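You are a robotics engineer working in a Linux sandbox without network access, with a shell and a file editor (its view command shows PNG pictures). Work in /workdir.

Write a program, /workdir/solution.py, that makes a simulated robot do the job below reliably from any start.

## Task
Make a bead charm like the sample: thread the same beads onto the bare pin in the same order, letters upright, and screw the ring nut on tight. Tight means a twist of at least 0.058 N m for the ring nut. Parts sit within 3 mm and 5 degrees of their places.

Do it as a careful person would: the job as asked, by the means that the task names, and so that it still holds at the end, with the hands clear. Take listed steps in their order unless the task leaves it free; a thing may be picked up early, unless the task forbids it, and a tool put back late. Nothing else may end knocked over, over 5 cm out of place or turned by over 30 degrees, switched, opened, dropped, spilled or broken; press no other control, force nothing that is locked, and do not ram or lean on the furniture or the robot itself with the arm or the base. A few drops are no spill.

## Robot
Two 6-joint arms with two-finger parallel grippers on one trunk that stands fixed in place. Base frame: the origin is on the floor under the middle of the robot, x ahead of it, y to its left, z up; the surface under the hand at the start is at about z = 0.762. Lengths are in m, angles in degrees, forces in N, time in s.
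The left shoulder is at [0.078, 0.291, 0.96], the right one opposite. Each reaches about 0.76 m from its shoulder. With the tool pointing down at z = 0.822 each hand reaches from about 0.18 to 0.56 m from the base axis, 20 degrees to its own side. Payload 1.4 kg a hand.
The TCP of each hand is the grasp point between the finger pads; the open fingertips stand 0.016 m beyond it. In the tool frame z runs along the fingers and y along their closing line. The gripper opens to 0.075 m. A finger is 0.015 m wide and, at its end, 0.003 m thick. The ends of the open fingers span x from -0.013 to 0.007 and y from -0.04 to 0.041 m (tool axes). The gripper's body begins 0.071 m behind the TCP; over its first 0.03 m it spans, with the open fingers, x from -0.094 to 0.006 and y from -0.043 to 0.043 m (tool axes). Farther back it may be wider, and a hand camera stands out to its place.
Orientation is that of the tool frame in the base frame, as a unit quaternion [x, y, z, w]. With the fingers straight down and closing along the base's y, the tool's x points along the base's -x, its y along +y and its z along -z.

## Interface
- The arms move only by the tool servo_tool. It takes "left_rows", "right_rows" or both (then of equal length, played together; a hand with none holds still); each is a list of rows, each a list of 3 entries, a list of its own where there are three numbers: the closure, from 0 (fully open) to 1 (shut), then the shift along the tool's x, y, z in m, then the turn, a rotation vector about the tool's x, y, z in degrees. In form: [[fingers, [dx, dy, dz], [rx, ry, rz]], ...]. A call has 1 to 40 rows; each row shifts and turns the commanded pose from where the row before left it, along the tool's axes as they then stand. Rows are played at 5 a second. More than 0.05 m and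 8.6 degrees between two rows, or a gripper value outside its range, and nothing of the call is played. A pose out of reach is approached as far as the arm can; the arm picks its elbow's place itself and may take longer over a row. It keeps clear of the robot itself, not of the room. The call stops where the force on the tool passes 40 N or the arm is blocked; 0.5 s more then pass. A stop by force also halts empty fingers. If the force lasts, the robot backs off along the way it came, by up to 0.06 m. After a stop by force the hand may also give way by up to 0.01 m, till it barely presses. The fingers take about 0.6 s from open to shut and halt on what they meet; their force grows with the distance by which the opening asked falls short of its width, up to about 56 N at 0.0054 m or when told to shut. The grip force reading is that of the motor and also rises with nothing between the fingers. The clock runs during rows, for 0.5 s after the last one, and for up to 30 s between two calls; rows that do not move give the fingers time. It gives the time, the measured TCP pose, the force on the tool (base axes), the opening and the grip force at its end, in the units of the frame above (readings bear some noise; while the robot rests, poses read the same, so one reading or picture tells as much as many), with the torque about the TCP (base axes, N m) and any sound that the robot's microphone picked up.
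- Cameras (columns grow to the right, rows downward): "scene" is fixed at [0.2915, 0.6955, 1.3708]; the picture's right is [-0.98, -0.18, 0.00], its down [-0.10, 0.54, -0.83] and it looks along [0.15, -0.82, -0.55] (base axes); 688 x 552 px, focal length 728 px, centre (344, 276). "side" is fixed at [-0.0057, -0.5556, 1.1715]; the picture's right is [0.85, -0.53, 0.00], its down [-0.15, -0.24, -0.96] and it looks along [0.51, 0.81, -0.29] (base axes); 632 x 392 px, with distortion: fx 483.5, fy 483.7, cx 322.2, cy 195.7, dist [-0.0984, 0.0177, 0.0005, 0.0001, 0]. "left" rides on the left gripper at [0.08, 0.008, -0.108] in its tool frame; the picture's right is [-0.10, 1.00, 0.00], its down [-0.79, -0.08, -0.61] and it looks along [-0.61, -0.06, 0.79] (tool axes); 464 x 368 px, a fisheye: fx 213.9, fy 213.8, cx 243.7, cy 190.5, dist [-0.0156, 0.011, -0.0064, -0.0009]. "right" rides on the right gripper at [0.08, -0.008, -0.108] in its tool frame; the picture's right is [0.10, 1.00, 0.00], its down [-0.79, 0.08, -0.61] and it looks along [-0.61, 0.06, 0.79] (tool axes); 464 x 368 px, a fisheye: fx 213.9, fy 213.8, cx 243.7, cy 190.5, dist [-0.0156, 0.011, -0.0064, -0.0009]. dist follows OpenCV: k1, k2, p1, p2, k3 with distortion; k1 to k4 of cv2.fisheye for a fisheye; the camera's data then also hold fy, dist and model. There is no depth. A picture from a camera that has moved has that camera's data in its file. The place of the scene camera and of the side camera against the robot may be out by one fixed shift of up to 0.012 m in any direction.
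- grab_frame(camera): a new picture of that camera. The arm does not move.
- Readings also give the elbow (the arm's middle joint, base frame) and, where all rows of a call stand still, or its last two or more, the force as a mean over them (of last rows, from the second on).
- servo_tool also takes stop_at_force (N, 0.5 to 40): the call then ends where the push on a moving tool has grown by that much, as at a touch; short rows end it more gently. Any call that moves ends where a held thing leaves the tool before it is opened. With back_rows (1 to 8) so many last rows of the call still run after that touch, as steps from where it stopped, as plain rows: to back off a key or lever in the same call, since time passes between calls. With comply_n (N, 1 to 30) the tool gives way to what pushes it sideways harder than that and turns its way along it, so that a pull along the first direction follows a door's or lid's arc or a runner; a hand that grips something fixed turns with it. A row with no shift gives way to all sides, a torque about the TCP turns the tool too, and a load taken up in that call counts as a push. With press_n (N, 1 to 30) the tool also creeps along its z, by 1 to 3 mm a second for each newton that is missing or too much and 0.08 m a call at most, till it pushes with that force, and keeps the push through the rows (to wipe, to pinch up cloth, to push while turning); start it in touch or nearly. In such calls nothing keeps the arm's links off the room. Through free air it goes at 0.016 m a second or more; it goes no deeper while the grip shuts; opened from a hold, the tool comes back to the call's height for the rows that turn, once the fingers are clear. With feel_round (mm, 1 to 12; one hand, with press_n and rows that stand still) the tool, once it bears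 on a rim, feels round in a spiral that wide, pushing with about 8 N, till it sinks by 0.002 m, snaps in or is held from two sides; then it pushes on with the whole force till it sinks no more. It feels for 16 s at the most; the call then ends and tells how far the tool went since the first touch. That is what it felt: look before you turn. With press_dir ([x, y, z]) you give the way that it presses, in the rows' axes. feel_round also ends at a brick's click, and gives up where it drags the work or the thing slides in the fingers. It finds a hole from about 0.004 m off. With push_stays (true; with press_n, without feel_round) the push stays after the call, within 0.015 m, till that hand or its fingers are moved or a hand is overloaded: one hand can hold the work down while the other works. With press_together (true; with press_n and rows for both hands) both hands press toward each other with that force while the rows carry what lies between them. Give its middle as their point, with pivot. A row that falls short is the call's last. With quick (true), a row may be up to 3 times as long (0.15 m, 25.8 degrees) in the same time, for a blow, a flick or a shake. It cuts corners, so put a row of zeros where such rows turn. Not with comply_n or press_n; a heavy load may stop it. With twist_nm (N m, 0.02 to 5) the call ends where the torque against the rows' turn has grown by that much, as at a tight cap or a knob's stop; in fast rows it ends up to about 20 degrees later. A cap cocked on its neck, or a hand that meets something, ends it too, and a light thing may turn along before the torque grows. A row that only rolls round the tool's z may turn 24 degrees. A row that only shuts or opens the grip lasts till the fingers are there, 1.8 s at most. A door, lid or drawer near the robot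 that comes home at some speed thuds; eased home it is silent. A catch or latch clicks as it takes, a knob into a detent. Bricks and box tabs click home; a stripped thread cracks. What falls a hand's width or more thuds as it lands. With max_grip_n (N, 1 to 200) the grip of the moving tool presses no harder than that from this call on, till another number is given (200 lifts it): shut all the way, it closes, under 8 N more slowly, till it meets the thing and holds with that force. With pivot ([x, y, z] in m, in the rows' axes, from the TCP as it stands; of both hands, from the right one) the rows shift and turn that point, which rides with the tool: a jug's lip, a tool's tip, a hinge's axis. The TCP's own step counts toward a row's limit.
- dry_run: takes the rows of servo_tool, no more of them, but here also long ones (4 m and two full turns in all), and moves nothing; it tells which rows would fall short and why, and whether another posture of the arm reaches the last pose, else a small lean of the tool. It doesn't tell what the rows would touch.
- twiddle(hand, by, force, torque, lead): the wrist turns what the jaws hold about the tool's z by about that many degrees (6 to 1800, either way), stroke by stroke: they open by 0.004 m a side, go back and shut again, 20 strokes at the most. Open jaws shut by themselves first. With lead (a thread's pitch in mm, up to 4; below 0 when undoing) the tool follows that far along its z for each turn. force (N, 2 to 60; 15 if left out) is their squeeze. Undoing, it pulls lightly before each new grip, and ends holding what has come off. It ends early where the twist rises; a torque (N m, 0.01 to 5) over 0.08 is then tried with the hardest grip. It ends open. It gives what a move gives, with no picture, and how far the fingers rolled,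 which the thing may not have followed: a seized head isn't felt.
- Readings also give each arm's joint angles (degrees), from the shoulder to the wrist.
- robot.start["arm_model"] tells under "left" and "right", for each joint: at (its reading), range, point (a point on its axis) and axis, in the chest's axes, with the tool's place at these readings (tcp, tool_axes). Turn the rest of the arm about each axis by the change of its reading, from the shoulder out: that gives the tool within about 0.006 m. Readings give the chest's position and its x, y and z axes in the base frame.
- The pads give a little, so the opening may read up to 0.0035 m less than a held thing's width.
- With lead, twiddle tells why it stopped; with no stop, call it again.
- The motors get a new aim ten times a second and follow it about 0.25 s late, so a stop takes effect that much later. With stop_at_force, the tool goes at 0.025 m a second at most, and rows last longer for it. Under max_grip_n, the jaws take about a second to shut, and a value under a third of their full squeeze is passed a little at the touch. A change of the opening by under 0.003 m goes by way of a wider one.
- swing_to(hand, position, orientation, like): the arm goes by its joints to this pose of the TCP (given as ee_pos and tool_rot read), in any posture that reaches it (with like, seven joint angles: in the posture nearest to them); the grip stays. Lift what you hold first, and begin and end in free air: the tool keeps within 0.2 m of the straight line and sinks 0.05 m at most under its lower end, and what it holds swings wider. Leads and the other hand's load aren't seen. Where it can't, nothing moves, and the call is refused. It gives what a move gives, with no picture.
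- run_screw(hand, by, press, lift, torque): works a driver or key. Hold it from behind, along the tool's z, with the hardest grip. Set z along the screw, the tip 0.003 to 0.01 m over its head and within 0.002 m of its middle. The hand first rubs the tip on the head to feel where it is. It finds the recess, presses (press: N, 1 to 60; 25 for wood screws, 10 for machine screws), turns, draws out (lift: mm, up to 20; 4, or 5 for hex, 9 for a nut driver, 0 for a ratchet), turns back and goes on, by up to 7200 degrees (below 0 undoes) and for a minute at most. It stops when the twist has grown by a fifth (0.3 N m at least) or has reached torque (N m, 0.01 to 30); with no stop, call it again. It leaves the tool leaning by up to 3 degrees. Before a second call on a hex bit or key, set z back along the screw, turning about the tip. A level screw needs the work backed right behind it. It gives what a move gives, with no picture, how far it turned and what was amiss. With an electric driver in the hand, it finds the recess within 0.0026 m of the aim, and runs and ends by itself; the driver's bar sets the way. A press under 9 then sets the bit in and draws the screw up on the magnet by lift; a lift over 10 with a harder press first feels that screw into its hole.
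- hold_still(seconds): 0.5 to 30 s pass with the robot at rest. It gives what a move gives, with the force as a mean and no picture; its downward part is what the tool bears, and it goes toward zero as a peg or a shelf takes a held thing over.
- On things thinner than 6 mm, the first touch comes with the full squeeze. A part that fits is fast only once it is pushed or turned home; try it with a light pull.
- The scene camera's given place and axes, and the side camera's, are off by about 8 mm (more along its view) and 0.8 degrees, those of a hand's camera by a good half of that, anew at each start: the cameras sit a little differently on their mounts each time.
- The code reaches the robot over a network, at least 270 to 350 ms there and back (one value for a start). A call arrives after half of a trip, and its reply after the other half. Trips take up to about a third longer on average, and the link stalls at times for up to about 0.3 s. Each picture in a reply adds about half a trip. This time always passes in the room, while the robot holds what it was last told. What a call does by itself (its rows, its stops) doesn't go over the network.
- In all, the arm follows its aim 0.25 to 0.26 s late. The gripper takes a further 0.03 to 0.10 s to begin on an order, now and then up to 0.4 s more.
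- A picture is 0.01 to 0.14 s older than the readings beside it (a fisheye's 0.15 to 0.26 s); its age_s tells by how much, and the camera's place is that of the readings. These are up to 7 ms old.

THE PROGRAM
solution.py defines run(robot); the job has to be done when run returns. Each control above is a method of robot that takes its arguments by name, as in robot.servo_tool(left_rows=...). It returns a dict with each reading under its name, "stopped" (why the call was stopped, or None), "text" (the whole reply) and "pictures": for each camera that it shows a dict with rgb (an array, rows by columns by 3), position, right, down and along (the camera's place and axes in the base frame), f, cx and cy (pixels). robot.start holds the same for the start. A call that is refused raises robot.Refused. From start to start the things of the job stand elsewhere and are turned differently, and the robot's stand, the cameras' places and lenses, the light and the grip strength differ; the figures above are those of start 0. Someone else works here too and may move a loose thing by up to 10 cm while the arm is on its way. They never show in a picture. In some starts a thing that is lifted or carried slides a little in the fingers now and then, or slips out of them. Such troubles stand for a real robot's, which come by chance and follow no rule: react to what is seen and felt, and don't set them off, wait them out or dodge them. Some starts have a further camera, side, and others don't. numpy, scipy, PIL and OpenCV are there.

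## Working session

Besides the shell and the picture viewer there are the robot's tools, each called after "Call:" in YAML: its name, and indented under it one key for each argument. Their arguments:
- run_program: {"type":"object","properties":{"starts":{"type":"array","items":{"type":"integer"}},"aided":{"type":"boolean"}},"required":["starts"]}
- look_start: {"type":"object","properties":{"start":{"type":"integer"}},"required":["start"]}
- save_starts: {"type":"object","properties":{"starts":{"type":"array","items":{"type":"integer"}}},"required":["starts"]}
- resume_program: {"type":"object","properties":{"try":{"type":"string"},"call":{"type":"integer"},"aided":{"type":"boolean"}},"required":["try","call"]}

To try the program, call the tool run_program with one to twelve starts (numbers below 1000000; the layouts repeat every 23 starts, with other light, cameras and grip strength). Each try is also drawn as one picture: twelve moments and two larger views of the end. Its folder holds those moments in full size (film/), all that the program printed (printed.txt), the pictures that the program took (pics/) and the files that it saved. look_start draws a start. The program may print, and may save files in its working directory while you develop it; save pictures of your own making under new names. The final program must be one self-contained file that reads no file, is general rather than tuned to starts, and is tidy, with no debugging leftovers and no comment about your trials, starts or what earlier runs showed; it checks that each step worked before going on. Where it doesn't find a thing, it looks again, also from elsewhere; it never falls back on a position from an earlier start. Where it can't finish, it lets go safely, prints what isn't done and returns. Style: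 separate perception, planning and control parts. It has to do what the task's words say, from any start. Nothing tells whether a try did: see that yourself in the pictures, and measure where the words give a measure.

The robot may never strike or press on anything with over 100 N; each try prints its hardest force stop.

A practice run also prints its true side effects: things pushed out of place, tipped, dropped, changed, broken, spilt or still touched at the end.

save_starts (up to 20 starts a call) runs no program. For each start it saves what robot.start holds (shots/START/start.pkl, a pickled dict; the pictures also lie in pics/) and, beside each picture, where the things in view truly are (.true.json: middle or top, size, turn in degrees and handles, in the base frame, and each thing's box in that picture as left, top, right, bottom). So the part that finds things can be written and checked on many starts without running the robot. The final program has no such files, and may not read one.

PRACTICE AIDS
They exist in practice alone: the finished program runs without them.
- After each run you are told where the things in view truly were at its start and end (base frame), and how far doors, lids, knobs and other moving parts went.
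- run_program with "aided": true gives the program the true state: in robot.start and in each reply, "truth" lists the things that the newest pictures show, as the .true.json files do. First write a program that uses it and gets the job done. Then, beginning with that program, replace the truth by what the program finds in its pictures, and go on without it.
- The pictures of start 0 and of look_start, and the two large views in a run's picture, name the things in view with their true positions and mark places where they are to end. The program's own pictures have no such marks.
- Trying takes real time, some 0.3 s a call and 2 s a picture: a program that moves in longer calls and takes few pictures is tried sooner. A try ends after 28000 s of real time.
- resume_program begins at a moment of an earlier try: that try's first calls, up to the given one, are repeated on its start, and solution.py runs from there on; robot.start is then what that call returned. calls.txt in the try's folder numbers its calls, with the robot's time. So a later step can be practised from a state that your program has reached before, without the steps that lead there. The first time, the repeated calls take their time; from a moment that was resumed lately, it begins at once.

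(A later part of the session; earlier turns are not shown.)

```bash
cd /workdir && cat src/12_arm.py src/20_view.py
```

```text
# ======================================================================================
# Known beforehand: the robot's arms and hands
# ======================================================================================

SIDES = {"left": 1, "right": -1}
FULL_OPENING = 75 * MM
FINGER_FRONT = 6 * MM
FINGER_Z = MM * np.array([16, 8, 0, -8, -16, -24, -32, -42, -55])
FINGER_BACK = MM * np.array([-3.1, -12.9, -21.1, -27.6, -34.3, -41, -62, -94, -94])
FINGER_THICKNESS = MM * np.array([2.85, 4.2, 5.7, 6.95, 9.7, 13.2, 16.4, 20.6, 25])
FINGER_CORNER = np.array([FINGER_FRONT, 0, FINGER_Z[0]])


def finger_sections(opening, z):
    """The corners (inner front, outer front, inner back) of both fingers at the depths z, in tool axes."""
    back, thickness = (np.interp(-z, -FINGER_Z, row) for row in (FINGER_BACK, FINGER_THICKNESS))
    front, inner = np.full_like(z, FINGER_FRONT), np.full_like(z, opening / 2)
    recess = 0.0475 * (10.5 * MM - z)
    corners = np.array([[front, inner, z], [front, inner + thickness, z], [back, inner + recess, z]]).transpose(0, 2, 1)
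    return np.array([corners, corners * (1, -1, 1)])


class Linkage:
    """One arm's kinematics: base yaw, three pitch joints, wrist yaw and tool roll."""
    AXES = np.array([UP, EY, EY, EY, EX, UP])
    LINKS = np.array([[0.02, 0, 0], [0, 0, 0.264], [-0.06, 0, 0.245], [0, 0, 0.074], [0, 0, 0], [0.044, 0, 0.1662]])
    LIMITS = np.array([[-140, 140], [-88, 118], [2, 175], [-88, 88], [-88, 88], [-118, 118]])
    MASSES = np.array([0, 1.4, 1.0, 0.45, 0.35, 0.6])

    def __init__(self, base):
        self.base = base

    def chain(self, joints):
        """The tool's pose, and a point on each joint's axis and that axis."""
        joints = np.asarray(joints, float)
        pose, pivots, axes = Pose(np.broadcast_to(self.base, joints.shape[:-1] + (3,))), [], []
        for index, (axis, link) in enumerate(zip(self.AXES, self.LINKS)):
            R = pose.R @ turn(axis, joints[..., index])
            pivots.append(pose.p)
            axes.append(R @ axis)
            pose = Pose(pose.p + R @ link, R)
        return pose, np.stack(pivots, -2), np.stack(axes, -2)

    def tool(self, joints):
        return self.chain(joints)[0]

    def joints(self, tool):
        wrist = tool.p - tool.R @ self.LINKS[5] - self.base
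        yaw = np.degrees(np.arctan2(wrist[..., 1], wrist[..., 0]))
        R = turn(UP, -yaw) @ tool.R
        pitch = np.arctan2(R[..., 0, 2], R[..., 2, 2]) % (2 * np.pi)
        out = np.hypot(wrist[..., 0], wrist[..., 1]) - self.LINKS[0, 0] - self.LINKS[3, 2] * np.sin(pitch)
        up = wrist[..., 2] - self.LINKS[3, 2] * np.cos(pitch)
        upper, fore = norm(self.LINKS[1]), norm(self.LINKS[2])
        bend = np.arccos(np.clip((out ** 2 + up ** 2 - upper ** 2 - fore ** 2) / (2 * upper * fore), -1, 1))
        shoulder = np.arctan2(out, up) - np.arctan2(fore * np.sin(bend), upper + fore * np.cos(bend))
        elbow = bend - np.arctan2(self.LINKS[2, 0], self.LINKS[2, 2])
        rest = [shoulder, elbow, pitch - shoulder - elbow, -np.arcsin(np.clip(R[..., 1, 2], -1, 1)),
                np.arctan2(R[..., 1, 0], R[..., 1, 1])]
        return np.stack([yaw, *np.degrees(rest)], -1)

    def leeway(self, joints):
        """Degrees left to the nearest joint limit or to the stretched elbow."""
        to_limits = np.minimum(joints - self.LIMITS[:, 0], self.LIMITS[:, 1] - joints).min(-1)
        return np.minimum(to_limits, (joints[..., 2] - 24) / 2)

    def gravity_torques(self, joints):
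        tool, pivots, axes = self.chain(joints)
        middles = (pivots + np.concatenate([pivots[..., 1:, :], (tool.p - 0.04 * tool.axis)[..., None, :]], -2)) / 2
        beyond = np.triu(np.ones((6, 6))) * self.MASSES
        moments = beyond @ middles - beyond.sum(1)[:, None] * pivots
        return np.sum(np.cross(moments, -9.81 * UP) * axes, -1)


# ======================================================================================
# Perception: single pictures
# ======================================================================================

def step(x):
    return np.clip(0.5 + x / 2, 0, 1).astype(np.float32)


def grown(mask, pixels):
    disc = cv2.getStructuringElement(cv2.MORPH_ELLIPSE, (2 * pixels + 1, 2 * pixels + 1))
    return cv2.dilate(mask.astype(np.uint8), disc) > 0


def sample(image, pixels):
    flat = np.ascontiguousarray(pixels, np.float32).reshape(-1, 2)
    padded = np.resize(flat, (-(-len(flat) // 1000), 1000, 2))
    values = cv2.remap(image, padded, None, cv2.INTER_LINEAR, borderMode=cv2.BORDER_REPLICATE)
    return values.reshape(-1, *image.shape[2:])[:len(flat)].reshape(pixels.shape[:-1] + image.shape[2:])


def tones_of(rgb):
    log = np.log(np.maximum(rgb, 0) + 8)
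    return np.stack([log[..., 0] - log[..., 1], log[..., 2] - log[..., 1], log.mean(-1)], -1)


class View:
    """One picture of a hand's camera, with its lens, its colours and the best estimate of its pose."""

    def __init__(self, picture, opening):
        self.rgb = np.asarray(picture["rgb"], np.float32)
        self.focal = np.array([picture["f"], picture.get("fy", picture["f"])])
        self.centre = np.array([picture["cx"], picture["cy"]]) - 0.5
        self.fisheye = picture.get("model") == "fisheye"
        self.dist = np.asarray(picture.get("dist", np.zeros(4)))
        axes = np.array([picture["right"], picture["down"], picture["along"]]).T
        self.pose = Pose(np.array(picture["position"]), from_rotvec(to_rotvec(axes)))
        self.opening = opening
        self.clear = self.shows(np.dstack(np.indices(self.rgb.shape[:2])[::-1]))
        tones = tones_of(cv2.GaussianBlur(self.rgb, (0, 0), 0.5))
        red, blue, bright = tones.transpose(2, 0, 1)
        wood = (red > 0.14) & (red < 0.45) & (blue < -0.15) & (blue > -0.55) & (bright > 4.0)
        self.wood_tone = np.median(tones[wood], axis=0) if wood.sum() > 1500 else np.float32([0.24, -0.30, 4.9])
        self.tones = tones - self.wood_tone

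    def _bend(self, r):
        k, r2 = self.dist, r * r
        return 1 + r2 * (k[0] + r2 * (k[1] + self.fisheye * r2 * (k[2] + r2 * k[3])))

    def project(self, points, pose=None):
        pose = pose or self.pose
        v = (np.asarray(points) - pose.p) @ pose.R
        off = np.maximum(np.hypot(v[..., 0], v[..., 1]), 1e-9)
        angle = np.minimum(np.arctan2(off, v[..., 2]), 1.5)
        r = angle if self.fisheye else np.minimum(np.tan(angle), 2)
        return self.centre + self.focal * v[..., :2] * (r * self._bend(r) / off)[..., None]

    def rays(self, pixels):
        """Directions in the camera's own axes."""
        m = (np.asarray(pixels, float) - self.centre) / self.focal
        bent = r = np.maximum(np.linalg.norm(m, axis=-1, keepdims=True), 1e-9)
        for _ in range(5):
            r = bent / self._bend(r)
        angle = r if self.fisheye else np.arctan(r)
        return np.concatenate([m / bent * np.sin(angle), np.cos(angle)], -1)

    def at_height(self, ray, z):
        direction = self.pose.R @ ray
        return self.pose.p + direction * (z - self.pose.p[2]) / min(direction[2], -1e-3)

    def scale(self, point):
        """Pixels per metre at a point."""
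        return self.focal[0] / norm(point - self.pose.p)

    def shows(self, pixels, margin=2.0):
        height, width = self.rgb.shape[:2]
        inside = np.all((pixels >= margin) & (pixels <= (width - 1 - margin, height - 1 - margin)), axis=-1)
        return inside & (np.linalg.norm((pixels - self.centre) / self.focal, axis=-1) < 1.06 - margin / self.focal[0])

    def is_clear(self, pixels):
        return sample(self.clear.astype(np.float32), pixels) > 0.99

    def hide_hand(self, mount):
        """Leave out the pixels that the camera's own hand covers."""
        covered = np.zeros(self.rgb.shape[:2], np.uint8)
        pieces = [finger[:, k:k + 2].reshape(-1, 3) for finger in finger_sections(self.opening, FINGER_Z)
                  for k in range(len(FINGER_Z) - 1)]
        pieces.append(MM * np.array(list(product((-94, 8), np.linspace(-54, 54, 7), (-66, -100, -200)))))
        for piece in pieces:
            outline = cv2.convexHull(np.round(16 * self.project(piece, mount)).astype(np.int32))
            cv2.fillConvexPoly(covered, outline, 1, shift=4)
        self.clear &= ~grown(covered, 2)

    def likeness(self, hue, window=np.s_[:]):
        """For each pixel, from 0 to 1, how much it looks like the hue and unlike its possible surroundings."""
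        chroma, bright = self.tones[window][..., :2], self.tones[window][..., 2]
        if hue in ("black", "white", "board"):
            own = np.float32(COLOURS.get(hue, BOARD)[:2])
            neutral = step((0.2 - np.linalg.norm(chroma - own, axis=-1)) / 0.08)
            not_pink = step((0.1 - (chroma - own) @ np.float32([0.7, 0.7])) / 0.04)
            return neutral * {"black": step((-0.45 - bright) / 0.15), "white": step((bright - 0.14) / 0.12) * not_pink,
                              "board": step((0.33 - np.abs(bright + 0.1)) / 0.08)}[hue]
        if hue == "wood":
            return step((0.15 - np.linalg.norm(chroma, axis=-1)) / 0.05) * step((bright + 0.55) / 0.1)
        rivals = [WOOD, BOARD, PAPER] + [tone for name, tone in COLOURS.items() if HUES[name] != hue]
        rate = np.zeros_like(bright)
        for own in (np.float32(tone[:2]) for name, tone in COLOURS.items() if HUES[name] == hue):
            gaps = own - np.float32(rivals)[:, :2]
            normals = gaps / np.sum(gaps * gaps, axis=1, keepdims=True)
            nearest = (normals @ chroma.reshape(-1, 2).T - (normals @ own)[:, None]).min(0)
            rate = np.maximum(rate, step((nearest.reshape(rate.shape) + 0.5) / 0.25))
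        return rate


@dataclass(eq=False)
class Blob:
    """A patch of one hue; `alone` is the share of its surroundings that is bare table or board."""
    hue: str
    ray: np.ndarray
    spread: float
    alone: float
    explained: bool = False

    def is_bead_sized(self, distance):
        return 10 * MM < self.spread * distance < 30 * MM


def find_blobs(view):
    ground = np.maximum(view.likeness("wood"), view.likeness("board"))
    likenesses = {hue: view.likeness(hue) for hue in sorted(set(HUES.values()))}
    blobs = []
    for hue, likeness in likenesses.items():
        mask = cv2.morphologyEx(((likeness > 0.5) & view.clear).astype(np.uint8), cv2.MORPH_CLOSE, np.ones((3, 3)))
        for contour in cv2.findContours(mask, cv2.RETR_EXTERNAL, cv2.CHAIN_APPROX_SIMPLE)[0]:
            x, y, width, height = cv2.boundingRect(contour)
            if not (3 <= min(width, height) and max(width, height) <= min(80, 3.5 * min(width, height))):
                continue
            window = np.s_[max(y - 6, 0):y + height + 6, max(x - 6, 0):x + width + 6]
            corner = np.array([window[1].start, window[0].start])
            body = cv2.fillConvexPoly(np.zeros_like(mask[window]), cv2.convexHull(contour - corner), 1) > 0
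            fringe, ring = grown(body, 1), grown(body, 5) & ~grown(body, 2) & view.clear[window]
            prevailing = max(likenesses, key=lambda other: likenesses[other][window][body].sum())
            if prevailing in (hue, "black") and view.clear[window][fringe].all() and ring.any():
                weights = np.where(~grown(~body, 1), 1, likeness[window])[fringe]
                ray = unit(weights @ view.rays(np.argwhere(fringe)[:, ::-1] + corner))
                blobs.append(Blob(hue, ray, np.sqrt(weights.sum()) / view.focal[0], float(ground[window][ring].mean())))
    return blobs


def find_dark_edges(view, pixels, normals, reach):
    """Search along each outward normal for the edge of a dark thing; gives the edges and how clear they are."""
    steps = np.arange(-reach - 2.5, reach + 2.6, 0.5)
    bright = sample(view.tones[..., 2], pixels[:, None] + steps[:, None] * normals[:, None])
    means = ndimage.uniform_filter1d(bright, 3, axis=1)
    inside, outside, middles = means[:, 1:-7], means[:, 7:-1], steps[4:-4]
    rise = np.maximum(outside - inside, 0)
    clarity = step((-0.3 - inside) / 0.15) * (1 - 0.85 * step((-0.3 - outside) / 0.15)) * rise / (rise + 0.09)
    best = np.argmax(clarity * (1 - 0.3 * (middles / reach) ** 2), axis=1)
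    offsets = middles[best]
    for _ in range(2):
        fine = offsets[:, None] + np.arange(-2, 2.1, 0.5)
        grey = sample(view.rgb, pixels[:, None] + fine[..., None] * normals[:, None]).sum(-1)
        slope = np.maximum(np.diff(grey, axis=1), 0) ** 2 + 1e-9
        offsets = (slope * (fine[:, 1:] - 0.25)).sum(1) / slope.sum(1)
    return pixels + offsets[:, None] * normals, clarity[np.arange(len(best)), best]


def finger_edges(opening):
    """Points on the fingers' outlines as the hand's camera sees them, with each one's run and outward side."""
    depths = np.linspace(14, -22, 19) * MM
    here, further = finger_sections(opening, depths), finger_sections(opening, depths - MM)
    points, runs, outward = [], [], []
    for side, finger, next_finger in zip((1, -1), here, further):
        end = np.tile(FINGER_CORNER + side * (opening / 2 + 1.5 * MM) * EY, (3, 1))
        points += [finger[1], finger[2], end]
        runs += [next_finger[1], next_finger[2], end + MM * EY]
        outward += [finger[1] + side * MM * EY, finger[2] - side * MM * EY, end + MM * UP]
    return np.vstack(points), np.vstack(runs), np.vstack(outward)


def fit_mount(views, given):
    """Where the camera truly sits on its hand, from the outline of the fingers."""
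    def mount(error):
        return Pose(given.p + error[:3] * MM, from_rotvec(error[3:]) @ given.R)

    outlines, error = [finger_edges(view.opening) for view in views], np.zeros(6)
    for reach in (18, 12, 7, 4, 3, 2):
        found = []
        for view, outline in zip(views, outlines):
            pixels, run, outward = (view.project(points, mount(error)) for points in outline)
            normals = unit(run - pixels)[:, ::-1] * (1, -1)
            normals *= np.sign(np.sum((outward - pixels) * normals, axis=1, keepdims=True))
            edges, clarity = find_dark_edges(view, pixels, normals, reach)
            found.append((view, outline[0], edges, normals * (clarity * (clarity > 0.4) / (0.1 * reach + 0.1))[:, None]))

        def misfit(trial):
            rows = [np.sum((view.project(points, mount(trial)) - edges) * normals, axis=1)
                    for view, points, edges, normals in found]
            return np.concatenate(rows + [trial / (5, 5, 5, 0.3, 0.3, 0.3)])

        error = least_squares(misfit, error, loss="soft_l1").x
    return mount(error)
```

```bash
cd /workdir && cat src/24_match.py src/30_gauge.py
```

```text
# ======================================================================================
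# Perception: a part's pose, by drawing the part and matching the drawing to a picture
# ======================================================================================

@dataclass(eq=False)
class Match:
    """A fitted pose; `cost` ranks fits in one patch, `gain` is the share of the part's contrast that is explained."""
    kind: Kind
    pose: Pose
    cost: float = np.inf
    gain: float = 0.0
    off_colour: float = 0.0

    @property
    def belief(self):
        return self.gain / (1 + (self.off_colour / 0.3) ** 4)


def by_cost(match):
    return match.cost


class Patch:
    """The window of a picture in which a part of some hue is sought, with the ground behind the part filled in."""
    GAMMA, BLUR, INK = 2.2, 1.0, 0.08
    OUTLIER, NOISE = 0.12, 0.3

    def __init__(self, view, centre, radius, hue):
        self.view, self.blur = view, self.BLUR
        middle, size = view.project(centre), radius * view.scale(centre)
        limits = np.array(view.clear.shape[::-1]) - 1
        low, high = (np.clip(middle + side * (size + 6), 0, limits).astype(int) for side in (-1, 1))
        self.window = np.s_[low[1]:high[1] + 1, low[0]:high[0] + 1]
        self.grid = np.dstack(np.mgrid[self.window][::-1]).astype(np.float32)
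        self.offsets = np.float32((self.grid - middle) / size)
        self.near = view.shows(self.grid) & (np.linalg.norm(self.offsets, axis=-1) < 1 + 2 / size)
        light = view.rgb[self.window] ** self.GAMMA
        self.exposure = light.mean() + 1
        self.light = light / self.exposure
        likeness = view.likeness(hue, self.window) * self.near
        self.colour = unit(np.tensordot(likeness ** 2 * np.exp(-3 * np.sum(self.offsets ** 2, axis=-1)), self.light) + 1e-6)
        own = grown(likeness > 0.5, 2) | (np.linalg.norm(self.offsets, axis=-1) * radius < 13.5 * MM)
        self._cut_out(ndimage.binary_fill_holes(own), self.near)

    def _cut_out(self, hidden, matched):
        nearest = ndimage.distance_transform_edt(hidden, return_distances=False, return_indices=True)
        filled = cv2.GaussianBlur(self.light[tuple(nearest)], (0, 0), 0.8)
        self.ground = np.where(hidden[..., None], filled, self.light)[matched]
        self.pixels, self.colours = self.grid[matched], self.light[matched]
        self.weights = (cv2.GaussianBlur(self.light, (0, 0), 1)[matched].mean(1, keepdims=True) + 0.05) ** -0.5 / self.GAMMA
        u, v = self.offsets[matched].T
        self.shading = np.stack([np.ones_like(u), u, v, u * u, u * v, v * v], axis=1)

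    def tighten(self, match, margin=2.5):
        """Take the ground from just outside a match's outline."""
        outside = self._outside(match.kind.shape, match.pose, self.grid.reshape(-1, 2)).min(0).reshape(self.near.shape)
        self._cut_out(outside < margin, self.near & (outside < margin + 2))

    @staticmethod
    def _beyond(polygons, pixels):
        """How far each pixel lies outside each convex polygon, and the polygons' least widths."""
        normals = unit(np.roll(polygons, -1, axis=1) - polygons)[..., ::-1] * (1, -1)
        normals *= np.sign(np.sum((polygons - polygons.mean(1, keepdims=True)) * normals, axis=-1, keepdims=True))
        offsets = np.sum(polygons * normals, axis=-1, keepdims=True)
        widths = (offsets - normals @ polygons.transpose(0, 2, 1)).max(-1).min(-1)
        return (np.float32(normals) @ pixels.T - np.float32(offsets)).max(1), np.float32(widths)[:, None]

    def _outside(self, shape, pose, pixels):
        """How far each pixel lies outside each piece of the shape."""
        outlines = [cv2.convexHull(np.float32(self.view.project(pose.apply(piece)))) for piece in shape.pieces]
        distances = [self._beyond(outline.reshape(1, -1, 2).astype(float), pixels)[0][0] for outline in outlines]
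        if shape.wire is not None:
            x, y = np.float32(self.view.project(pose.apply(shape.wire))).T[..., None]
            nearest = np.sqrt(((x - pixels[:, 0]) ** 2 + (y - pixels[:, 1]) ** 2).min(0))
            distances.append(nearest - WIRE_RADIUS * self.view.scale(pose.p))
        return np.float32(distances)

    def _cover(self, outside):
        x = outside / np.float32(self.blur)
        return 0.5 - 0.5 * np.tanh(x * (0.798 + 0.0357 * x * x))

    def _marks(self, marks, pose):
        """The cover of each of the marks that face the camera."""
        eye, covers = pose.inverse().apply(self.view.pose.p), []
        for normal, polygons in marks:
            if normal @ (eye - polygons[0, 0]) > 0:
                beyond, widths = self._beyond(self.view.project(pose.apply(polygons)), self.pixels)
                covers.append((self._cover(beyond) - self._cover(beyond + widths)).sum(0))
        return covers

    def _paint(self, kind, pose):
        """The part's cover of each pixel, and the picture as the drawing best gives it."""
        outside = self._outside(kind.shape, pose, self.pixels)
        cover, pieces = self._cover(outside.min(0)), self._cover(outside)
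        pieces *= cover / (pieces.sum(0) + 1e-6)
        shading = self.shading[:, :3 if kind.shape is CUBE else 6]
        lit = np.column_stack([piece[:, None] * shading for piece in pieces] + self._marks(kind.shape.faces, pose))
        ink = np.minimum(sum(self._marks(kind.dark_marks, pose), np.zeros_like(cover)), 1)
        layers = np.column_stack([lit * (1 - (1 - self.INK) * ink)[:, None], cover]).astype(float)
        tints = np.vstack([np.tile(self.colour, (lit.shape[1], 1)), unit(np.ones(3))])
        behind = (1 - cover)[:, None] * self.ground
        weighted = (layers * self.weights ** 2).T
        firmness = np.diag(np.r_[np.full(lit.shape[1], 0.02), 0.3 * cover.sum() + 1])
        amounts = np.linalg.solve(weighted @ layers * (tints @ tints.T) + firmness,
                                  np.sum(weighted @ (self.colours - behind) * tints, axis=1))
        return cover, behind + np.maximum(layers @ (amounts[:, None] * tints), 0)

    def _robust(self, errors):
        errors = errors * self.weights
        return errors * (1 + np.sum(errors ** 2, axis=1, keepdims=True) / self.OUTLIER ** 2) ** -0.25 / self.NOISE

    def misfit(self, kind, pose):
        return self._robust(self.colours - self._paint(kind, pose)[1]).ravel()

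    def cost(self, kind, pose):
        return np.sum(self.misfit(kind, pose) ** 2)

    def scan(self, kind, pose, reach):
        """The pose, shifted across the line of sight by up to `reach` to where it fits best."""
        across = shortest_turn(UP, pose.p - self.view.pose.p).T[:2]
        stride = 2 / self.view.scale(pose.p)
        marks = np.arange(-(reach // stride), reach // stride + 1) * stride
        shifts = [shift @ across for shift in product(marks, repeat=2) if norm(shift) <= reach]
        return min(map(pose.shifted, shifts), key=lambda trial: self.cost(kind, trial))

    def refine(self, kind, guess, shift, tilt, start=None, rounds=6):
        """Fit the pose, taking the guess as good to `shift` along the base's axes and to `tilt` about any."""
        spread = np.r_[np.broadcast_to(shift, 3), tilt, tilt, tilt * (kind.shape in (CUBE, NUT)), 0.1]
        steps = np.diag([0.1 * MM] * 3 + [0.5] * 3 + [0.03])[spread > 0]

        def pose_at(change):
            self.blur = np.clip(self.BLUR + change[6], 0.6, 1.5)
            return Pose(guess.p + change[:3], guess.R @ from_rotvec(change[3:6]))

        def errors(change):
            return np.r_[self.misfit(kind, pose_at(change)), change / np.maximum(spread, 1e-9)]

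        start = start or guess
        change = np.r_[start.p - guess.p, to_rotvec(guess.R.T @ start.R), 0] * (spread > 0)
        now = errors(change)
        for _ in range(rounds):
            slopes = np.stack([errors(change + one) - now for one in steps], axis=1)
            move = -np.linalg.solve(slopes.T @ slopes, slopes.T @ now) @ steps
            trials = [(errors(change + share * move), change + share * move) for share in (0.5, 1.3, 3)]
            better, moved = min(trials, key=lambda trial: trial[0] @ trial[0])
            settled = better @ better > now @ now - 0.1
            if better @ better < now @ now:
                now, change = better, moved
            if settled:
                break
        cover = self._paint(kind, pose_at(change))[0] ** 8
        bare = np.sum(self._robust(self.colours - self.ground) ** 2)
        tone = tones_of((self.exposure * cover @ self.colours / (cover.sum() + 1e-6)) ** (1 / self.GAMMA))
        off_colour = norm((tone - self.view.wood_tone - COLOURS[kind.colour])[:2])
        return Match(kind, pose_at(change), now @ now, 1 - now @ now / (bare + 1e-6), off_colour)


def resting_turns(shape):
    """The ways in which a shape may lie, from pairs of a tilt and the period of its heading."""
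    ways = {CUBE: ((0, 90), (20, 360), (180, 90), (90, 360)), NUT: ((0, 180), (90, 360)), BARREL: ((0, 1), (90, 180)),
            DISC: ((0, 1), (25, 360), (90, 180)), ROUND: ((0, 1), (45, 360), (90, 180))}[shape]
    stride = 30 if shape in (DISC, ROUND) else 15
    return [turn(UP, azimuth) @ turn(EX, tilt) for tilt, period in ways for azimuth in range(0, period, stride)]


def lookalike_turns(shape):
    """Turns in a shape's own axes that leave its outline much the same."""
    if shape is NUT:
        return list(turn(UP, np.arange(0, 180, 30)))
    return [*turn(EX, (0, 90, 180, 270)), *turn(EY, (90, 270))] if shape in (CUBE, ROUND) else [np.eye(3)]


def stood_up(R):
    """The upright turn that keeps the heading of the most level of a part's axes."""
    return turn(UP, heading(R[:, 0] if abs(R[2, 0]) < 0.7 else R[:, 1]))


def centred_on_hue(view, hue, point):
    """The point, moved across the line of sight to the middle of the nearest patch of the hue."""
    pixel, size = view.project(point), 11 * MM * view.scale(point)
    window = tuple(slice(max(int(middle - 3 * size), 0), max(int(middle + 3 * size), 0)) for middle in pixel[::-1])
    pixels = np.dstack(np.indices(view.clear.shape)[::-1])[window].reshape(-1, 2)
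    likeness = (view.likeness(hue, window) * view.clear[window]).ravel()
    for _ in range(6):
        weights = likeness * np.exp(-np.sum((pixels - pixel) ** 2, axis=1) ** 2 / (1.3 * size) ** 4)
        pixel = (weights @ pixels + pixel) / (weights.sum() + 1)
    only_lit_top_shows = hue == "white"
    return view.pose.apply(view.rays(pixel) * norm(point - view.pose.p)) - 3 * MM * UP * only_lit_top_shows


def recognise(view, kinds, near, tries=5):
    """For each of some kinds of one hue its best match, however it lies, to the thing near a point; best first."""
    hue = HUES[kinds[0].colour]
    centre = centred_on_hue(view, hue, near)
    patch = Patch(view, centre, max(kind.shape.radius for kind in kinds) + 4 * MM, hue)
    drafts = []
    for kind in kinds:
        middle = centre if kind.shape is NUT else patch.scan(kind, Pose(centre), 4.5 * MM).p
        poses = sorted((Pose(middle - R @ kind.shape.centroid, R) for R in resting_turns(kind.shape)), key=partial(patch.cost, kind))
        draft = min((patch.refine(kind, patch.scan(kind, pose, 2.5 * MM), 4 * MM, 15, rounds=3) for pose in poses[:tries]), key=by_cost)
        turned = [Pose(draft.pose.p, draft.pose.R @ R) for R in lookalike_turns(kind.shape)]
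        drafts.append([patch.refine(kind, pose, 4 * MM, 15, rounds=2) for pose in turned])
    patch.tighten(min(sum(drafts, []), key=by_cost))
    return sorted((min((patch.refine(draft.kind, draft.pose, 4 * MM, 15) for draft in sorted(own, key=by_cost)[:3]), key=by_cost)
                   for own in drafts), key=lambda match: -match.belief)


def find_pin_tip(view, expected, reach, headroom=5 * MM):
    """Where the pin ends, near an expected point, and how clearly (0 to 1) its two edges show.

    The picture is resampled in the upright plane through the point, so that the pin is an upright band.
    """
    cell, length = 0.25 * MM, 26 * MM
    if norm(expected - view.pose.p) > 0.35 or unit(view.pose.p - expected)[2] > 0.85:
        return expected, 0.0
    sideways = unit(np.cross(UP, expected - view.pose.p))
    xs, zs = np.arange(-reach - 5 * MM, reach + 5 * MM, cell), np.arange(-reach - length, reach + headroom, cell)
    points = expected + xs[:, None] * sideways + zs[:, None, None] * UP
    pixels = view.project(points)
    strip = np.log(sample(view.rgb, pixels) + 20)
    pixel = 1 / view.scale(expected) / cell
    across, upward = (np.linalg.norm(ndimage.gaussian_filter(strip, (0.7 * pixel, 0.4 * pixel, 0), order=order), axis=-1) * pixel
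                      for order in ((0, 1, 0), (1, 0, 0)))
    across, upward = (view.is_clear(pixels) * slope / (slope + 0.08) for slope in (across, upward))
    half = round(TIP_RADIUS / cell)

    def aside(image, cells):
        return np.roll(image, cells, axis=1), np.roll(image, -cells, axis=1)

    band = np.minimum(*aside(across, half)) - 0.5 * np.minimum(*aside(across, half + round(2.5 * pixel)))
    end = ndimage.uniform_filter1d(upward, half, axis=1) - np.minimum(*aside(upward, 2 * half))
    sums = np.cumsum(band, axis=0)

    def mean_below(distance):
        return (sums - np.roll(sums, round(distance / cell), axis=0)) * cell / distance

    score = mean_below(length) + 0.6 * mean_below(4 * MM) - 0.6 * mean_below(-headroom) + 0.3 * end
    off = np.hypot(xs, zs[:, None]) / reach
    best = np.unravel_index(np.argmax(np.where(off < 1, score - 0.1 * off ** 2, -1)), score.shape)
    return points[best], score[best]


# ======================================================================================
# Perception: the arms' true poses and the landmarks' places, from all pictures together
# ======================================================================================

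class ArmModel:
    """How a hand's true pose follows from its joint readings.

    The errors are: joint offsets, joint flex under gravity, a turn and a shift of the tool, and a shift of the base.
    """
    SPREAD = np.r_[[2.5] * 6, 0.01, 0.3, 0.4, 0.8, 0.8, 0.8, [0.7] * 3, [1.5 * MM] * 3, MM, MM, 3 * MM]
    PLAY = np.array([0.10, 0.10, 0.12, 0.20, 0.20, 0.25])

    def __init__(self, linkage, mount, slots):
        self.linkage, self.mount, self.slots = linkage, mount, slots
        self.errors = np.zeros(len(self.SPREAD))

    def _bent(self, joints):
        return self.errors[:6] + self.errors[6:12] * self.linkage.gravity_torques(joints)

    def _tool_error(self):
        return Pose(self.errors[15:18], from_rotvec(self.errors[12:15]))

    def chain(self, joints, play=0.0):
        tool, pivots, axes = self.linkage.chain(joints + self._bent(joints) + play)
        return (tool @ self._tool_error()).shifted(self.errors[18:]), pivots + self.errors[18:], axes

    def hand(self, joints, play=0.0):
        return self.chain(joints, play)[0]

    def joints(self, hand, play=0.0):
        """The readings at which the hand truly has this pose."""
        true = self.linkage.joints(hand.shifted(-self.errors[18:]) @ self._tool_error().inverse()) - play
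        return true - self._bent(true - self._bent(true))


@dataclass(eq=False)
class Landmark:
    slots: np.ndarray
    place: np.ndarray
    expected: np.ndarray
    spread: np.ndarray


@dataclass(eq=False)
class Shot:
    """A picture with the readings at which it was taken and what has been recognised in it."""
    arm: ArmModel
    view: View
    joints: np.ndarray
    blobs: list = field(default_factory=list)
    play: np.ndarray = field(default_factory=lambda: np.zeros(6))
    sightings: dict = field(default_factory=dict)
    equations: tuple = None

    @property
    def hand(self):
        return self.arm.hand(self.joints, self.play)

    def refresh(self):
        self.view.pose = self.hand @ self.arm.mount

    def sight(self, landmark, point, across, along=np.inf):
        """Note that the landmark shows at this point in the camera's axes, give or take so much."""
        weights = shortest_turn(UP, point).T / np.array([across, across, along])[:, None]
        self.sightings[landmark] = point, weights


class Gauge:
    """Least-squares adjustment of the arms' errors and the landmarks' places."""

    def __init__(self):
        self.size, self.arms, self.landmarks, self.shots = 0, [], [], []

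    def _slots(self, count):
        self.size += count
        return np.arange(self.size - count, self.size)

    def add_arm(self, linkage, mount):
        self.arms.append(ArmModel(linkage, mount, self._slots(len(ArmModel.SPREAD))))
        return self.arms[-1]

    def add_landmark(self, place, spread):
        self.landmarks.append(Landmark(self._slots(3), np.array(place), np.array(place), np.array(spread)))
        return self.landmarks[-1]

    def adjust(self, shots, tolerances=(6, 3, 2)):
        """Work the given shots in anew, doubting sightings that are off by more than so many spreads."""
        for tolerance in tolerances:
            plays = [(shot, self._linearise(shot, tolerance)) for shot in shots]
            values = self._solve()
            for shot, play in plays:
                shot.play = play(values)
        for shot in shots:
            shot.refresh()

    def _solve(self):
        matrix, vector = np.zeros((self.size, self.size)), np.zeros(self.size)
        for arm in self.arms:
            matrix[arm.slots, arm.slots] = arm.SPREAD ** -2
        for mark in self.landmarks:
            weights = 1 / (mark.spread ** 2 + (mark.place - mark.expected) ** 2 / 2)
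            matrix[mark.slots, mark.slots], vector[mark.slots] = weights, weights * mark.expected
        for slots, block, part in (shot.equations for shot in self.shots if shot.equations):
            matrix[np.ix_(slots, slots)] += block
            vector[slots] += part
        values = np.linalg.solve(matrix, vector)
        for arm in self.arms:
            arm.errors = values[arm.slots]
        for mark in self.landmarks:
            mark.place = values[mark.slots]
        return values

    @staticmethod
    def _linearise(shot, tolerance):
        """Store the shot's normal equations with its joint play eliminated; gives a function for that play."""
        arm, marks = shot.arm, list(shot.sightings)
        if not marks:
            shot.equations = None
            return lambda values: np.zeros(6)
        hand, pivots, axes = arm.chain(shot.joints, shot.play)
        camera = hand @ arm.mount
        places = np.array([mark.place for mark in marks])
        points, weights = (np.array(column) for column in zip(*shot.sightings.values()))
        misfit = np.einsum("nij,nj->ni", weights, camera.inverse().apply(places) - points)
        trust = (1 + np.sum(misfit ** 2, axis=1) / tolerance ** 2) ** -0.5
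        by_place = weights @ camera.R.T * trust[:, None, None]
        axes, pivots = np.vstack([axes, hand.R.T]), np.vstack([pivots, np.tile(hand.p, (3, 1))])
        by_turn = -np.einsum("nij,nkj->nik", by_place, np.cross(np.radians(axes), places[:, None] - pivots))
        by_play = by_turn[..., :6].reshape(-1, 6)
        slopes = np.hstack([by_play, by_play * arm.linkage.gravity_torques(shot.joints), by_turn[..., 6:].reshape(-1, 3),
                            -(by_place @ hand.R).reshape(-1, 3), -by_place.reshape(-1, 3), block_diag(*by_place)])
        wanted = slopes @ np.r_[arm.errors, places.ravel()] + by_play @ shot.play - (misfit * trust[:, None]).ravel()
        firmness = np.linalg.inv(np.eye(len(wanted)) + (by_play * arm.PLAY ** 2) @ by_play.T)
        slots = np.concatenate([arm.slots] + [mark.slots for mark in marks])
        shot.equations = slots, slopes.T @ firmness @ slopes, slopes.T @ firmness @ wanted
        return lambda values: arm.PLAY ** 2 * (by_play.T @ firmness @ (wanted - slopes @ values[slots]))
```

```bash
cd /workdir && cat src/32_chart.py src/40_plan.py
```

```text
# ======================================================================================
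# Perception: the table and what stands on it
# ======================================================================================

CHART_CORNER, CHART_CELL, CHART_SIZE = np.array([0.10, -0.50]), 2.5 * MM, (480, 320)


def chart_cells(points):
    return (points[..., :2] - CHART_CORNER) / CHART_CELL


def chart_points(z):
    rows, columns = np.indices(CHART_SIZE)
    return np.dstack([CHART_CORNER[0] + CHART_CELL * columns, CHART_CORNER[1] + CHART_CELL * rows, np.full(CHART_SIZE, z)])


def distance_to(region):
    """For each cell of the chart the distance to the region, negative inside it."""
    outside, inside = (cv2.distanceTransform(m.astype(np.uint8), cv2.DIST_L2, 5) for m in (~region, region))
    return CHART_CELL * np.clip(np.where(region, 0.5 - inside, outside - 0.5), -400, 400)


def opened(region, radius):
    """The region without its parts that are too narrow for a disc."""
    return distance_to(distance_to(region) < -radius) < radius


def filled(outline):
    return cv2.fillConvexPoly(np.zeros(CHART_SIZE, np.uint8), np.int32(16 * outline).reshape(-1, 2), 1, shift=4) > 0


def chart_votes(views, ground, z):
    """For each cell, how many views show a kind of ground there, and how many show the cell at all."""
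    points, votes, seen = chart_points(z), 0.0, 0.0
    for view in views:
        pixels = view.project(points)
        weight = view.is_clear(pixels) * step((0.6 - np.linalg.norm(points - view.pose.p, axis=-1)) / 0.15)
        votes, seen = votes + weight * sample(view.likeness(ground), pixels), seen + weight
    return votes, seen


def chart_table(views, fixtures):
    """The distances from each cell to the bead board and to the clutter, which is whatever else hides the table."""
    wood, seen = chart_votes(views, "wood", TABLE_Z)
    table = filled(cv2.convexHull(cv2.findNonZero(np.uint8(opened(wood > 0.4 * seen + 0.2, 15 * MM)))))
    unknown = np.all([np.linalg.norm(chart_points(0)[..., :2] - place[:2], axis=-1) > 45 * MM for place in fixtures], axis=0)
    grey, seen_higher = chart_votes(views, "board", BOARD_Z)
    patches, count = ndimage.label(opened((grey > 0.45 * seen_higher + 0.1) & table & unknown, 8 * MM))
    board = np.zeros(CHART_SIZE, bool)
    if count:
        largest = patches == 1 + np.argmax(np.bincount(patches.ravel())[1:])
        board = filled(cv2.boxPoints(cv2.minAreaRect(cv2.findNonZero(np.uint8(largest)))))
    clutter = opened((wood < np.minimum(0.15 * seen, 0.5) + 0.01) & ~board & unknown, 20 * MM)
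    return distance_to(board), distance_to(clutter)


def find_sample(views):
    """The foot of the upright row of coloured beads."""
    cells, votes = chart_points(0)[::2, ::2], 0.0
    for view in views:
        coloured = np.max([view.likeness(hue) for hue in set(HUES.values()) - {"black", "white"}], axis=0) * view.clear
        heights = SAMPLE_FOOT_Z + STACK_LENGTH * np.linspace(0.05, 0.95, 10)
        votes = votes + np.mean([sample(coloured, view.project(cells + z * UP)) for z in heights], axis=0) ** 2
    peaks = ndimage.gaussian_filter(votes, 1) - ndimage.gaussian_filter(votes, 6)
    near = peaks >= 0.7 * peaks.max()
    near = ndimage.label(near)[0]
    near = near == near.flat[np.argmax(peaks)]
    return np.average(cells[near], axis=0, weights=peaks[near]) + SAMPLE_FOOT_Z * UP


def bead_evidence(views, kind, feet):
    """From -1 to 1, how much the views speak for the bead standing upright on each of the points."""
    shape, total, count = kind.shape, 0.0, 0.0
    heights = shape.height * np.linspace(0.15, 0.85, 5)
    for view in views:
        facing = level(heading(view.pose.p - feet[0]) + np.linspace(-45, 45, 5))
        pixels = view.project(feet[:, None, None] + heights[:, None, None] * UP + 0.46 * shape.width * facing)
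        off = (sample(view.tones, pixels) - COLOURS[kind.colour] + 0.15 * UP) * (1, 1, 0.6 if kind.colour in ("black", "white") else 0.15)
        best = np.sort(np.linalg.norm(off, axis=-1), axis=-1)[..., :3].mean(-1)
        weight = view.is_clear(pixels).all(-1) * (view.scale(feet[0]) / 1000) ** 2
        total, count = total + np.sum(weight * np.clip(1 - best / 0.25, -1, 1), axis=1), count + weight.sum(1)
    return total / (count + 0.5)


def read_stack(views, foot):
    """The beads that fill a pin, from the bottom up, and the evidence for the least certain of them."""
    slack, length = 4, round(STACK_LENGTH / MM)
    feet = foot + MM * np.arange(-slack, length + slack + 2)[:, None] * UP
    evidence = {kind: bead_evidence(views, kind, feet) for kind in BEADS}
    readings = []
    for start in range(2 * slack + 1):
        stacks = {0: (0.0, [], 1.0)}
        for filled_to, kind in product(range(length), BEADS):
            if filled_to in stacks:
                (score, kinds, weakest), height = stacks[filled_to], round(kind.shape.height / MM)
                value = evidence[kind][start + filled_to]
                longer = score + height * value, kinds + [kind], min(weakest, value)
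                stacks[filled_to + height] = max(stacks.get(filled_to + height, longer), longer, key=itemgetter(0))
        readings += [stack for filled_to, stack in stacks.items() if abs(filled_to - length) <= 1]
    return max(readings, key=itemgetter(0))[1:]


@dataclass(eq=False)
class Thing:
    """A loose part, or the pin's gold collar; its landmark is the middle of what shows of it."""
    hue: str
    mark: Landmark
    kind: Kind = None
    R: np.ndarray = field(default_factory=lambda: np.eye(3))
    belief: float = 0.0
    fitted_in: set = field(default_factory=set)

    @property
    def pose(self):
        return Pose(self.mark.place - self.R @ self.kind.shape.centroid, self.R)


class Scene:
    """What the pictures so far tell about the things on the table."""
    BEAD_Z = TABLE_Z + 11 * MM

    def __init__(self):
        self.gauge, self.things = Gauge(), []
        self.collar = self.tip = self.sample = self.board = self.clutter = None

    def ground(self, point):
        on_board = self.board is not None and sample(self.board, chart_cells(point[None]))[0] < 0
        return BOARD_Z if on_board else TABLE_Z

    def add_thing(self, hue, place):
        self.things.append(Thing(hue, self.gauge.add_landmark(place, (0.05, 0.05, 3 * MM))))
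        return self.things[-1]

    def take_in(self, shots, gates=(2.5, 1.2)):
        """Find the known things among the shots' blobs, within ever fewer degrees, and adjust to them."""
        for shot in shots:
            if shot not in self.gauge.shots:
                shot.view.hide_hand(shot.arm.mount)
                shot.blobs = find_blobs(shot.view)
                self.gauge.shots.append(shot)
        for gate in gates:
            for shot, thing in product(shots, self.things + [self.collar] * bool(self.collar)):
                if shot not in thing.fitted_in:
                    self._sight_blob(shot, thing, gate)
            self.gauge.adjust(shots, (4 * gate, 2 * gate))

    @staticmethod
    def _sight_blob(shot, thing, gate):
        point = shot.view.pose.inverse().apply(thing.mark.place)
        blobs = [blob for blob in shot.blobs if blob.hue == thing.hue and blob.is_bead_sized(norm(point))]
        nearest = min(blobs, key=lambda blob: angle_between(blob.ray, point), default=None)
        shot.sightings.pop(thing.mark, None)
        if nearest and angle_between(nearest.ray, point) < gate:
            nearest.explained = True
            shows_in_part = thing.hue == "white" or thing.kind is RING_NUT or (thing.hue == "warm" and not thing.kind)
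            shot.sight(thing.mark, nearest.ray * norm(point), (4 if shows_in_part else 1) * max(0.8 * MM, 0.003 * norm(point)))

    def sight_match(self, shot, thing, match):
        seen = shot.view.pose.inverse().apply(match.pose.apply(match.kind.shape.centroid))
        shot.sight(thing.mark, seen, 0.0025 * norm(seen) * (2 if match.kind is RING_NUT else 1), 0.05 * norm(seen))
        thing.fitted_in.add(shot)

    def set_turn(self, thing, R):
        """Note how a thing lies, and so at what height its middle is."""
        shape, mark, upright = thing.kind.shape, thing.mark, np.abs(R[2]).max() > 0.99
        thing.R = R
        mark.expected = np.r_[mark.place[:2], self.ground(mark.place) + shape.depth(R) + R[2] @ shape.centroid]
        mark.spread = np.array([0.05, 0.05, (0.5 if upright else 1.5) * MM])

    def identify(self, thing):
        """Tell a thing's kind from the nearest shots that show it, or forget it if it is no part at all."""
        kinds = [kind for kind in [*BEADS, RING_NUT] if HUES[kind.colour] == thing.hue]
        shots = [shot for shot in self.gauge.shots if thing.mark in shot.sightings]
        nearest = sorted(shots, key=lambda shot: norm(shot.view.pose.p - thing.mark.place))[:3 if len(kinds) > 1 else 2]
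        matches = [{match.kind: match for match in recognise(shot.view, kinds, thing.mark.place, 3)} for shot in nearest]
        beliefs = {kind: np.mean([found[kind].belief for found in matches] or [0]) for kind in kinds}
        thing.kind = max(kinds, key=beliefs.get)
        thing.belief = beliefs[thing.kind] * min(1, 0.6 + 0.1 * len(shots))
        if beliefs[thing.kind] < 0.3:
            self.things.remove(thing)
            return
        for shot, found in zip(nearest, matches):
            self.sight_match(shot, thing, found[thing.kind])
        self.set_turn(thing, stood_up(matches[0][thing.kind].pose.R))
        thing.mark.spread[2] = 2 * MM

    def _is_on_a_pin(self, shot, blob):
        """Whether the blob may belong to the sample or to what is threaded on the pin."""
        feet = [self.sample] * (self.sample is not None) + ([self.tip.place] if self.tip else [])
        points = [np.r_[foot[:2], z] for foot in feet for z in np.arange(COLLAR_Z, PIN_TIP_Z + 0.035, 4 * MM)]
        return any(norm(np.cross(point, blob.ray)) < 11 * MM for point in shot.view.pose.inverse().apply(np.reshape(points, (-1, 3))))

    def _clusters(self, shots, wanted, z, radius, support):
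        """Hues and places on which the wanted blobs of at least so many shots agree, best supported first."""
        found = []
        for shot, blob in ((shot, blob) for shot in shots for blob in shot.blobs if wanted(blob)):
            place = shot.view.at_height(blob.ray, z)
            distance = norm(place - shot.view.pose.p)
            if blob.is_bead_sized(distance) and shot.view.pose.p[2] - z > 0.33 * distance and not self._is_on_a_pin(shot, blob):
                found.append((shot, blob.hue, place))
        while found:
            groups = [{other[0]: other for other in found if other[1] == hue and norm(other[2] - place) < radius}
                      for _, hue, place in found]
            group = list(max(groups, key=len).values())
            if len(group) < support:
                return
            hue, place = group[0][1], np.median([member[2] for member in group], axis=0)
            found = [other for other in found if other[1] != hue or norm(other[2] - place) > 1.6 * radius]
            yield hue, place

    def discover(self, shots, support):
        """Add the things that so many of the shots show and that are not yet known."""
        for hue, place in self._clusters(shots, lambda blob: blob.alone > 0.3 and not blob.explained, self.BEAD_Z, 8 * MM, support):
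            if (all(norm(place - thing.mark.place) > 14 * MM for thing in self.things) and norm((place - self.sample)[:2]) > 35 * MM
                    and norm((place - self.tip.place)[:2]) > 30 * MM):
                self.add_thing(hue, place)
                for shot in shots:
                    self._sight_blob(shot, self.things[-1], 2.5)
        self.take_in(shots)
        for thing in [thing for thing in self.things if not thing.kind]:
            self.identify(thing)
        self.take_in(shots)

    def survey(self, shots):
        """Calibrate the arms on the beads that are alone in their hue, then find all the rest; False without a pin."""
        self.take_in(shots, ())
        hues, views = [HUES[kind.colour] for kind in BEADS], [shot.view for shot in shots]
        for hue in (hue for hue in hues if hues.count(hue) == 1 and hue != "black"):
            clusters = self._clusters(shots, lambda blob: blob.hue == hue and blob.alone > 0.7, self.BEAD_Z, 0.05, 3)
            for _, place in islice(clusters, 1):
                self.add_thing(hue, place)
        self.take_in(shots, (12, 6, 3, 1.5))
        self.sample = find_sample(views)
        collars = [place for _, place in self._clusters(shots, lambda blob: blob.hue == "warm", COLLAR_Z, 10 * MM, 2)]
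        evidence = [sum(max(find_pin_tip(view, np.r_[place[:2], PIN_TIP_Z], 12 * MM)[1] - 0.6, 0) for view in views)
                    for place in collars]
        if max(evidence, default=0) < 0.4:
            return False
        collar = collars[np.argmax(evidence)]
        self.tip = self.gauge.add_landmark(np.r_[collar[:2], PIN_TIP_Z], (5 * MM, 5 * MM, 0.3 * MM))
        self.collar = Thing("warm", self.gauge.add_landmark(collar, (0.05, 0.05, 2 * MM)))
        for reach in (12 * MM, 5 * MM):
            for shot in shots:
                self.sight_tip(shot, reach)
            self.take_in(shots)
        self.board, self.clutter = chart_table(views, (self.sample, self.tip.place))
        self.discover(shots, 2)
        self.discover(shots, 2)
        self.sample = find_sample(views)
        self.board, self.clutter = chart_table(views, (self.sample, self.tip.place))
        return True

    def sight_tip(self, shot, reach):
        """Look for the pin's free end in a shot; tells whether it showed."""
        point, clarity = find_pin_tip(shot.view, self.tip.place, reach)
        shot.sightings.pop(self.tip, None)
        if clarity > 0.65:
            seen = shot.view.pose.inverse().apply(point)
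            shot.sight(self.tip, seen, 0.002 * norm(seen))
        return clarity > 0.65


# ======================================================================================
# Planning
# ======================================================================================

def hand_balls(opening):
    """Balls that fill the hand, as rows of x, y, z and radius in tool axes; the finger ends come first."""
    balls = []
    for z, count in ((14, 3), (10, 3), (5, 4), (-1, 4), (-8, 4), (-17, 4), (-28, 4), (-42, 5)):
        back, thickness = (np.interp(-z * MM, -FINGER_Z, row) for row in (FINGER_BACK, FINGER_THICKNESS))
        radius = thickness / 2 + 0.4 * MM
        balls += [(x, side * (opening + thickness) / 2, z * MM, radius) for side in (1, -1)
                  for x in np.linspace(FINGER_FRONT - radius, back + radius, count)]
    body = [(x, y, -76, 26) for x in (-70, -44, -18) for y in (-28, 0, 28)]
    body += [(-44, 0, z, 33) for z in (-115, -145, -175)] + [(-90, 0, -175, 32), (80, 0, -108, 25)]
    body += [(x, 0, -112, 13) for x in (0, 20, 40, 58)]
    return np.vstack([balls, MM * np.array(body)])


FINGER_END_BALLS = 28


class Obstacles:
    """Everything standing on the table: upright posts, and slabs of any outline."""

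    def __init__(self, posts, slabs):
        self.posts = np.array(posts, np.float32).reshape(-1, 4)
        self.slabs = slabs

    def gaps(self, centres, radii):
        """The least gap from a set of balls to the posts and to each slab."""
        centres = centres.astype(np.float32)
        x, y, z = (centres[..., k, None] for k in range(3))
        beside = np.hypot(x - self.posts[:, 0], y - self.posts[:, 1]) - self.posts[:, 2]
        distances = [self._distance(beside, z - self.posts[:, 3]).min(-1)]
        distances += [self._distance(sample(outline, chart_cells(centres)), z[..., 0] - top) for outline, top in self.slabs]
        return np.stack([(distance - radii).min(-1) for distance in distances], -1)

    @staticmethod
    def _distance(beside, above):
        return np.hypot(np.maximum(beside, 0), np.maximum(above, 0)) + np.minimum(np.maximum(beside, above), 0)

    def arm_gaps(self, arm, joints, opening, load=None):
        """Gaps of the finger ends, and of the rest of the arm with its load, for a stack of joint readings."""
        hand, pivots, _ = arm.chain(joints)
        balls = hand_balls(opening)
        if load is not None:
            balls = np.vstack([balls, load])
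        links = [pivots[:, 4], pivots[:, 3]] + [pivots[:, 3] + share * (pivots[:, 2] - pivots[:, 3]) for share in (0.2, 0.4, 0.6)]
        centres = np.concatenate([hand.apply(balls[:, :3]), np.stack(links, 1)], axis=1)
        radii = np.r_[balls[:, 3], [42 * MM] * len(links)]
        ends, rest = np.s_[:FINGER_END_BALLS], np.s_[FINGER_END_BALLS:]
        above_table = (centres[:, rest, 2] - radii[rest]).min(1) - TABLE_Z
        return self.gaps(centres[:, ends], radii[ends]), np.c_[self.gaps(centres[:, rest], radii[rest]), above_table]


def shortfall(value, wanted):
    return np.maximum(1 - value / wanted, 0) ** 2


def plan_route(arm, obstacles, start, goal, opening, load=None):
    """Waypoints in joint readings that lead clear of everything from start to goal."""
    def detours(joints):
        pose = arm.hand(joints)
        azimuth, high = heading(np.cross(pose.R[:, 1], UP)), np.r_[pose.p[:2], max(pose.p[2], CRUISE_Z)]
        poses = [pose.shifted(lift * UP) for lift in (0.05, 0.12)] + [pose.shifted(0.03 * UP - 0.08 * pose.axis)]
        poses += [Pose(high, R) for R in (pose.R, tool_frame(azimuth, 35), tool_frame(joints[0], 55))]
        poses += [Pose(np.r_[(arm.linkage.base + out * level(joints[0]))[:2], z], tool_frame(joints[0], lean))
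                  for out, z, lean in ((0.22, CRUISE_Z, 15), (0.35, CRUISE_Z + 0.04, 40))]
        return [joints] + [q for q in map(arm.joints, poses) if arm.linkage.leeway(q) > 2]

    ends = arm.hand(np.array([start, goal])).p

    def cost(a, b):
        span = np.abs(b - a).max()
        path = np.linspace(a, b, int(span / 2.5) + 2)
        gaps = np.hstack(obstacles.arm_gaps(arm, path, opening, load)).min(1)
        from_ends = np.linalg.norm(arm.hand(path).p[:, None] - ends, axis=-1).min(1)
        return span / 100 + 30 * shortfall(gaps, np.minimum(0.004 + 0.3 * from_ends, 0.025)).max() if span else 0.0

    direct = cost(start, goal)
    if direct < np.abs(goal - start).max() / 100 + 0.1:
        return [goal]
    firsts = sorted(((cost(start, q), q) for q in detours(start)), key=lambda pair: pair[0])
    lasts = sorted(((cost(q, goal), q) for q in detours(goal)), key=lambda pair: pair[0])
    best, route = direct, [goal]
    for (to_first, first), (from_last, last) in product(firsts, lasts):
        if to_first + from_last + np.abs(last - first).max() / 100 < best:
            total = to_first + cost(first, last) + from_last
            if total < best:
                best, route = total, [first, last, goal]
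    return route


def pinch_point(lean, height):
    """The middle of the pads at so much above their lowest corner, in the axes of a leaning tool."""
    R = tool_frame(0, lean)
    outline = (np.c_[np.r_[FINGER_FRONT, FINGER_FRONT, FINGER_BACK[:5]], np.zeros(7), np.r_[-0.03, FINGER_Z[0], FINGER_Z[:5]]]) @ R.T
    lowest = np.argmin(outline[:, 2])
    z = outline[lowest, 2] + height
    near, far = outline[:lowest + 1][::-1], outline[lowest:]
    return np.array([(np.interp(z, near[:, 2], near[:, 0]) + np.interp(z, far[:, 2], far[:, 0])) / 2, 0, z]) @ R
```

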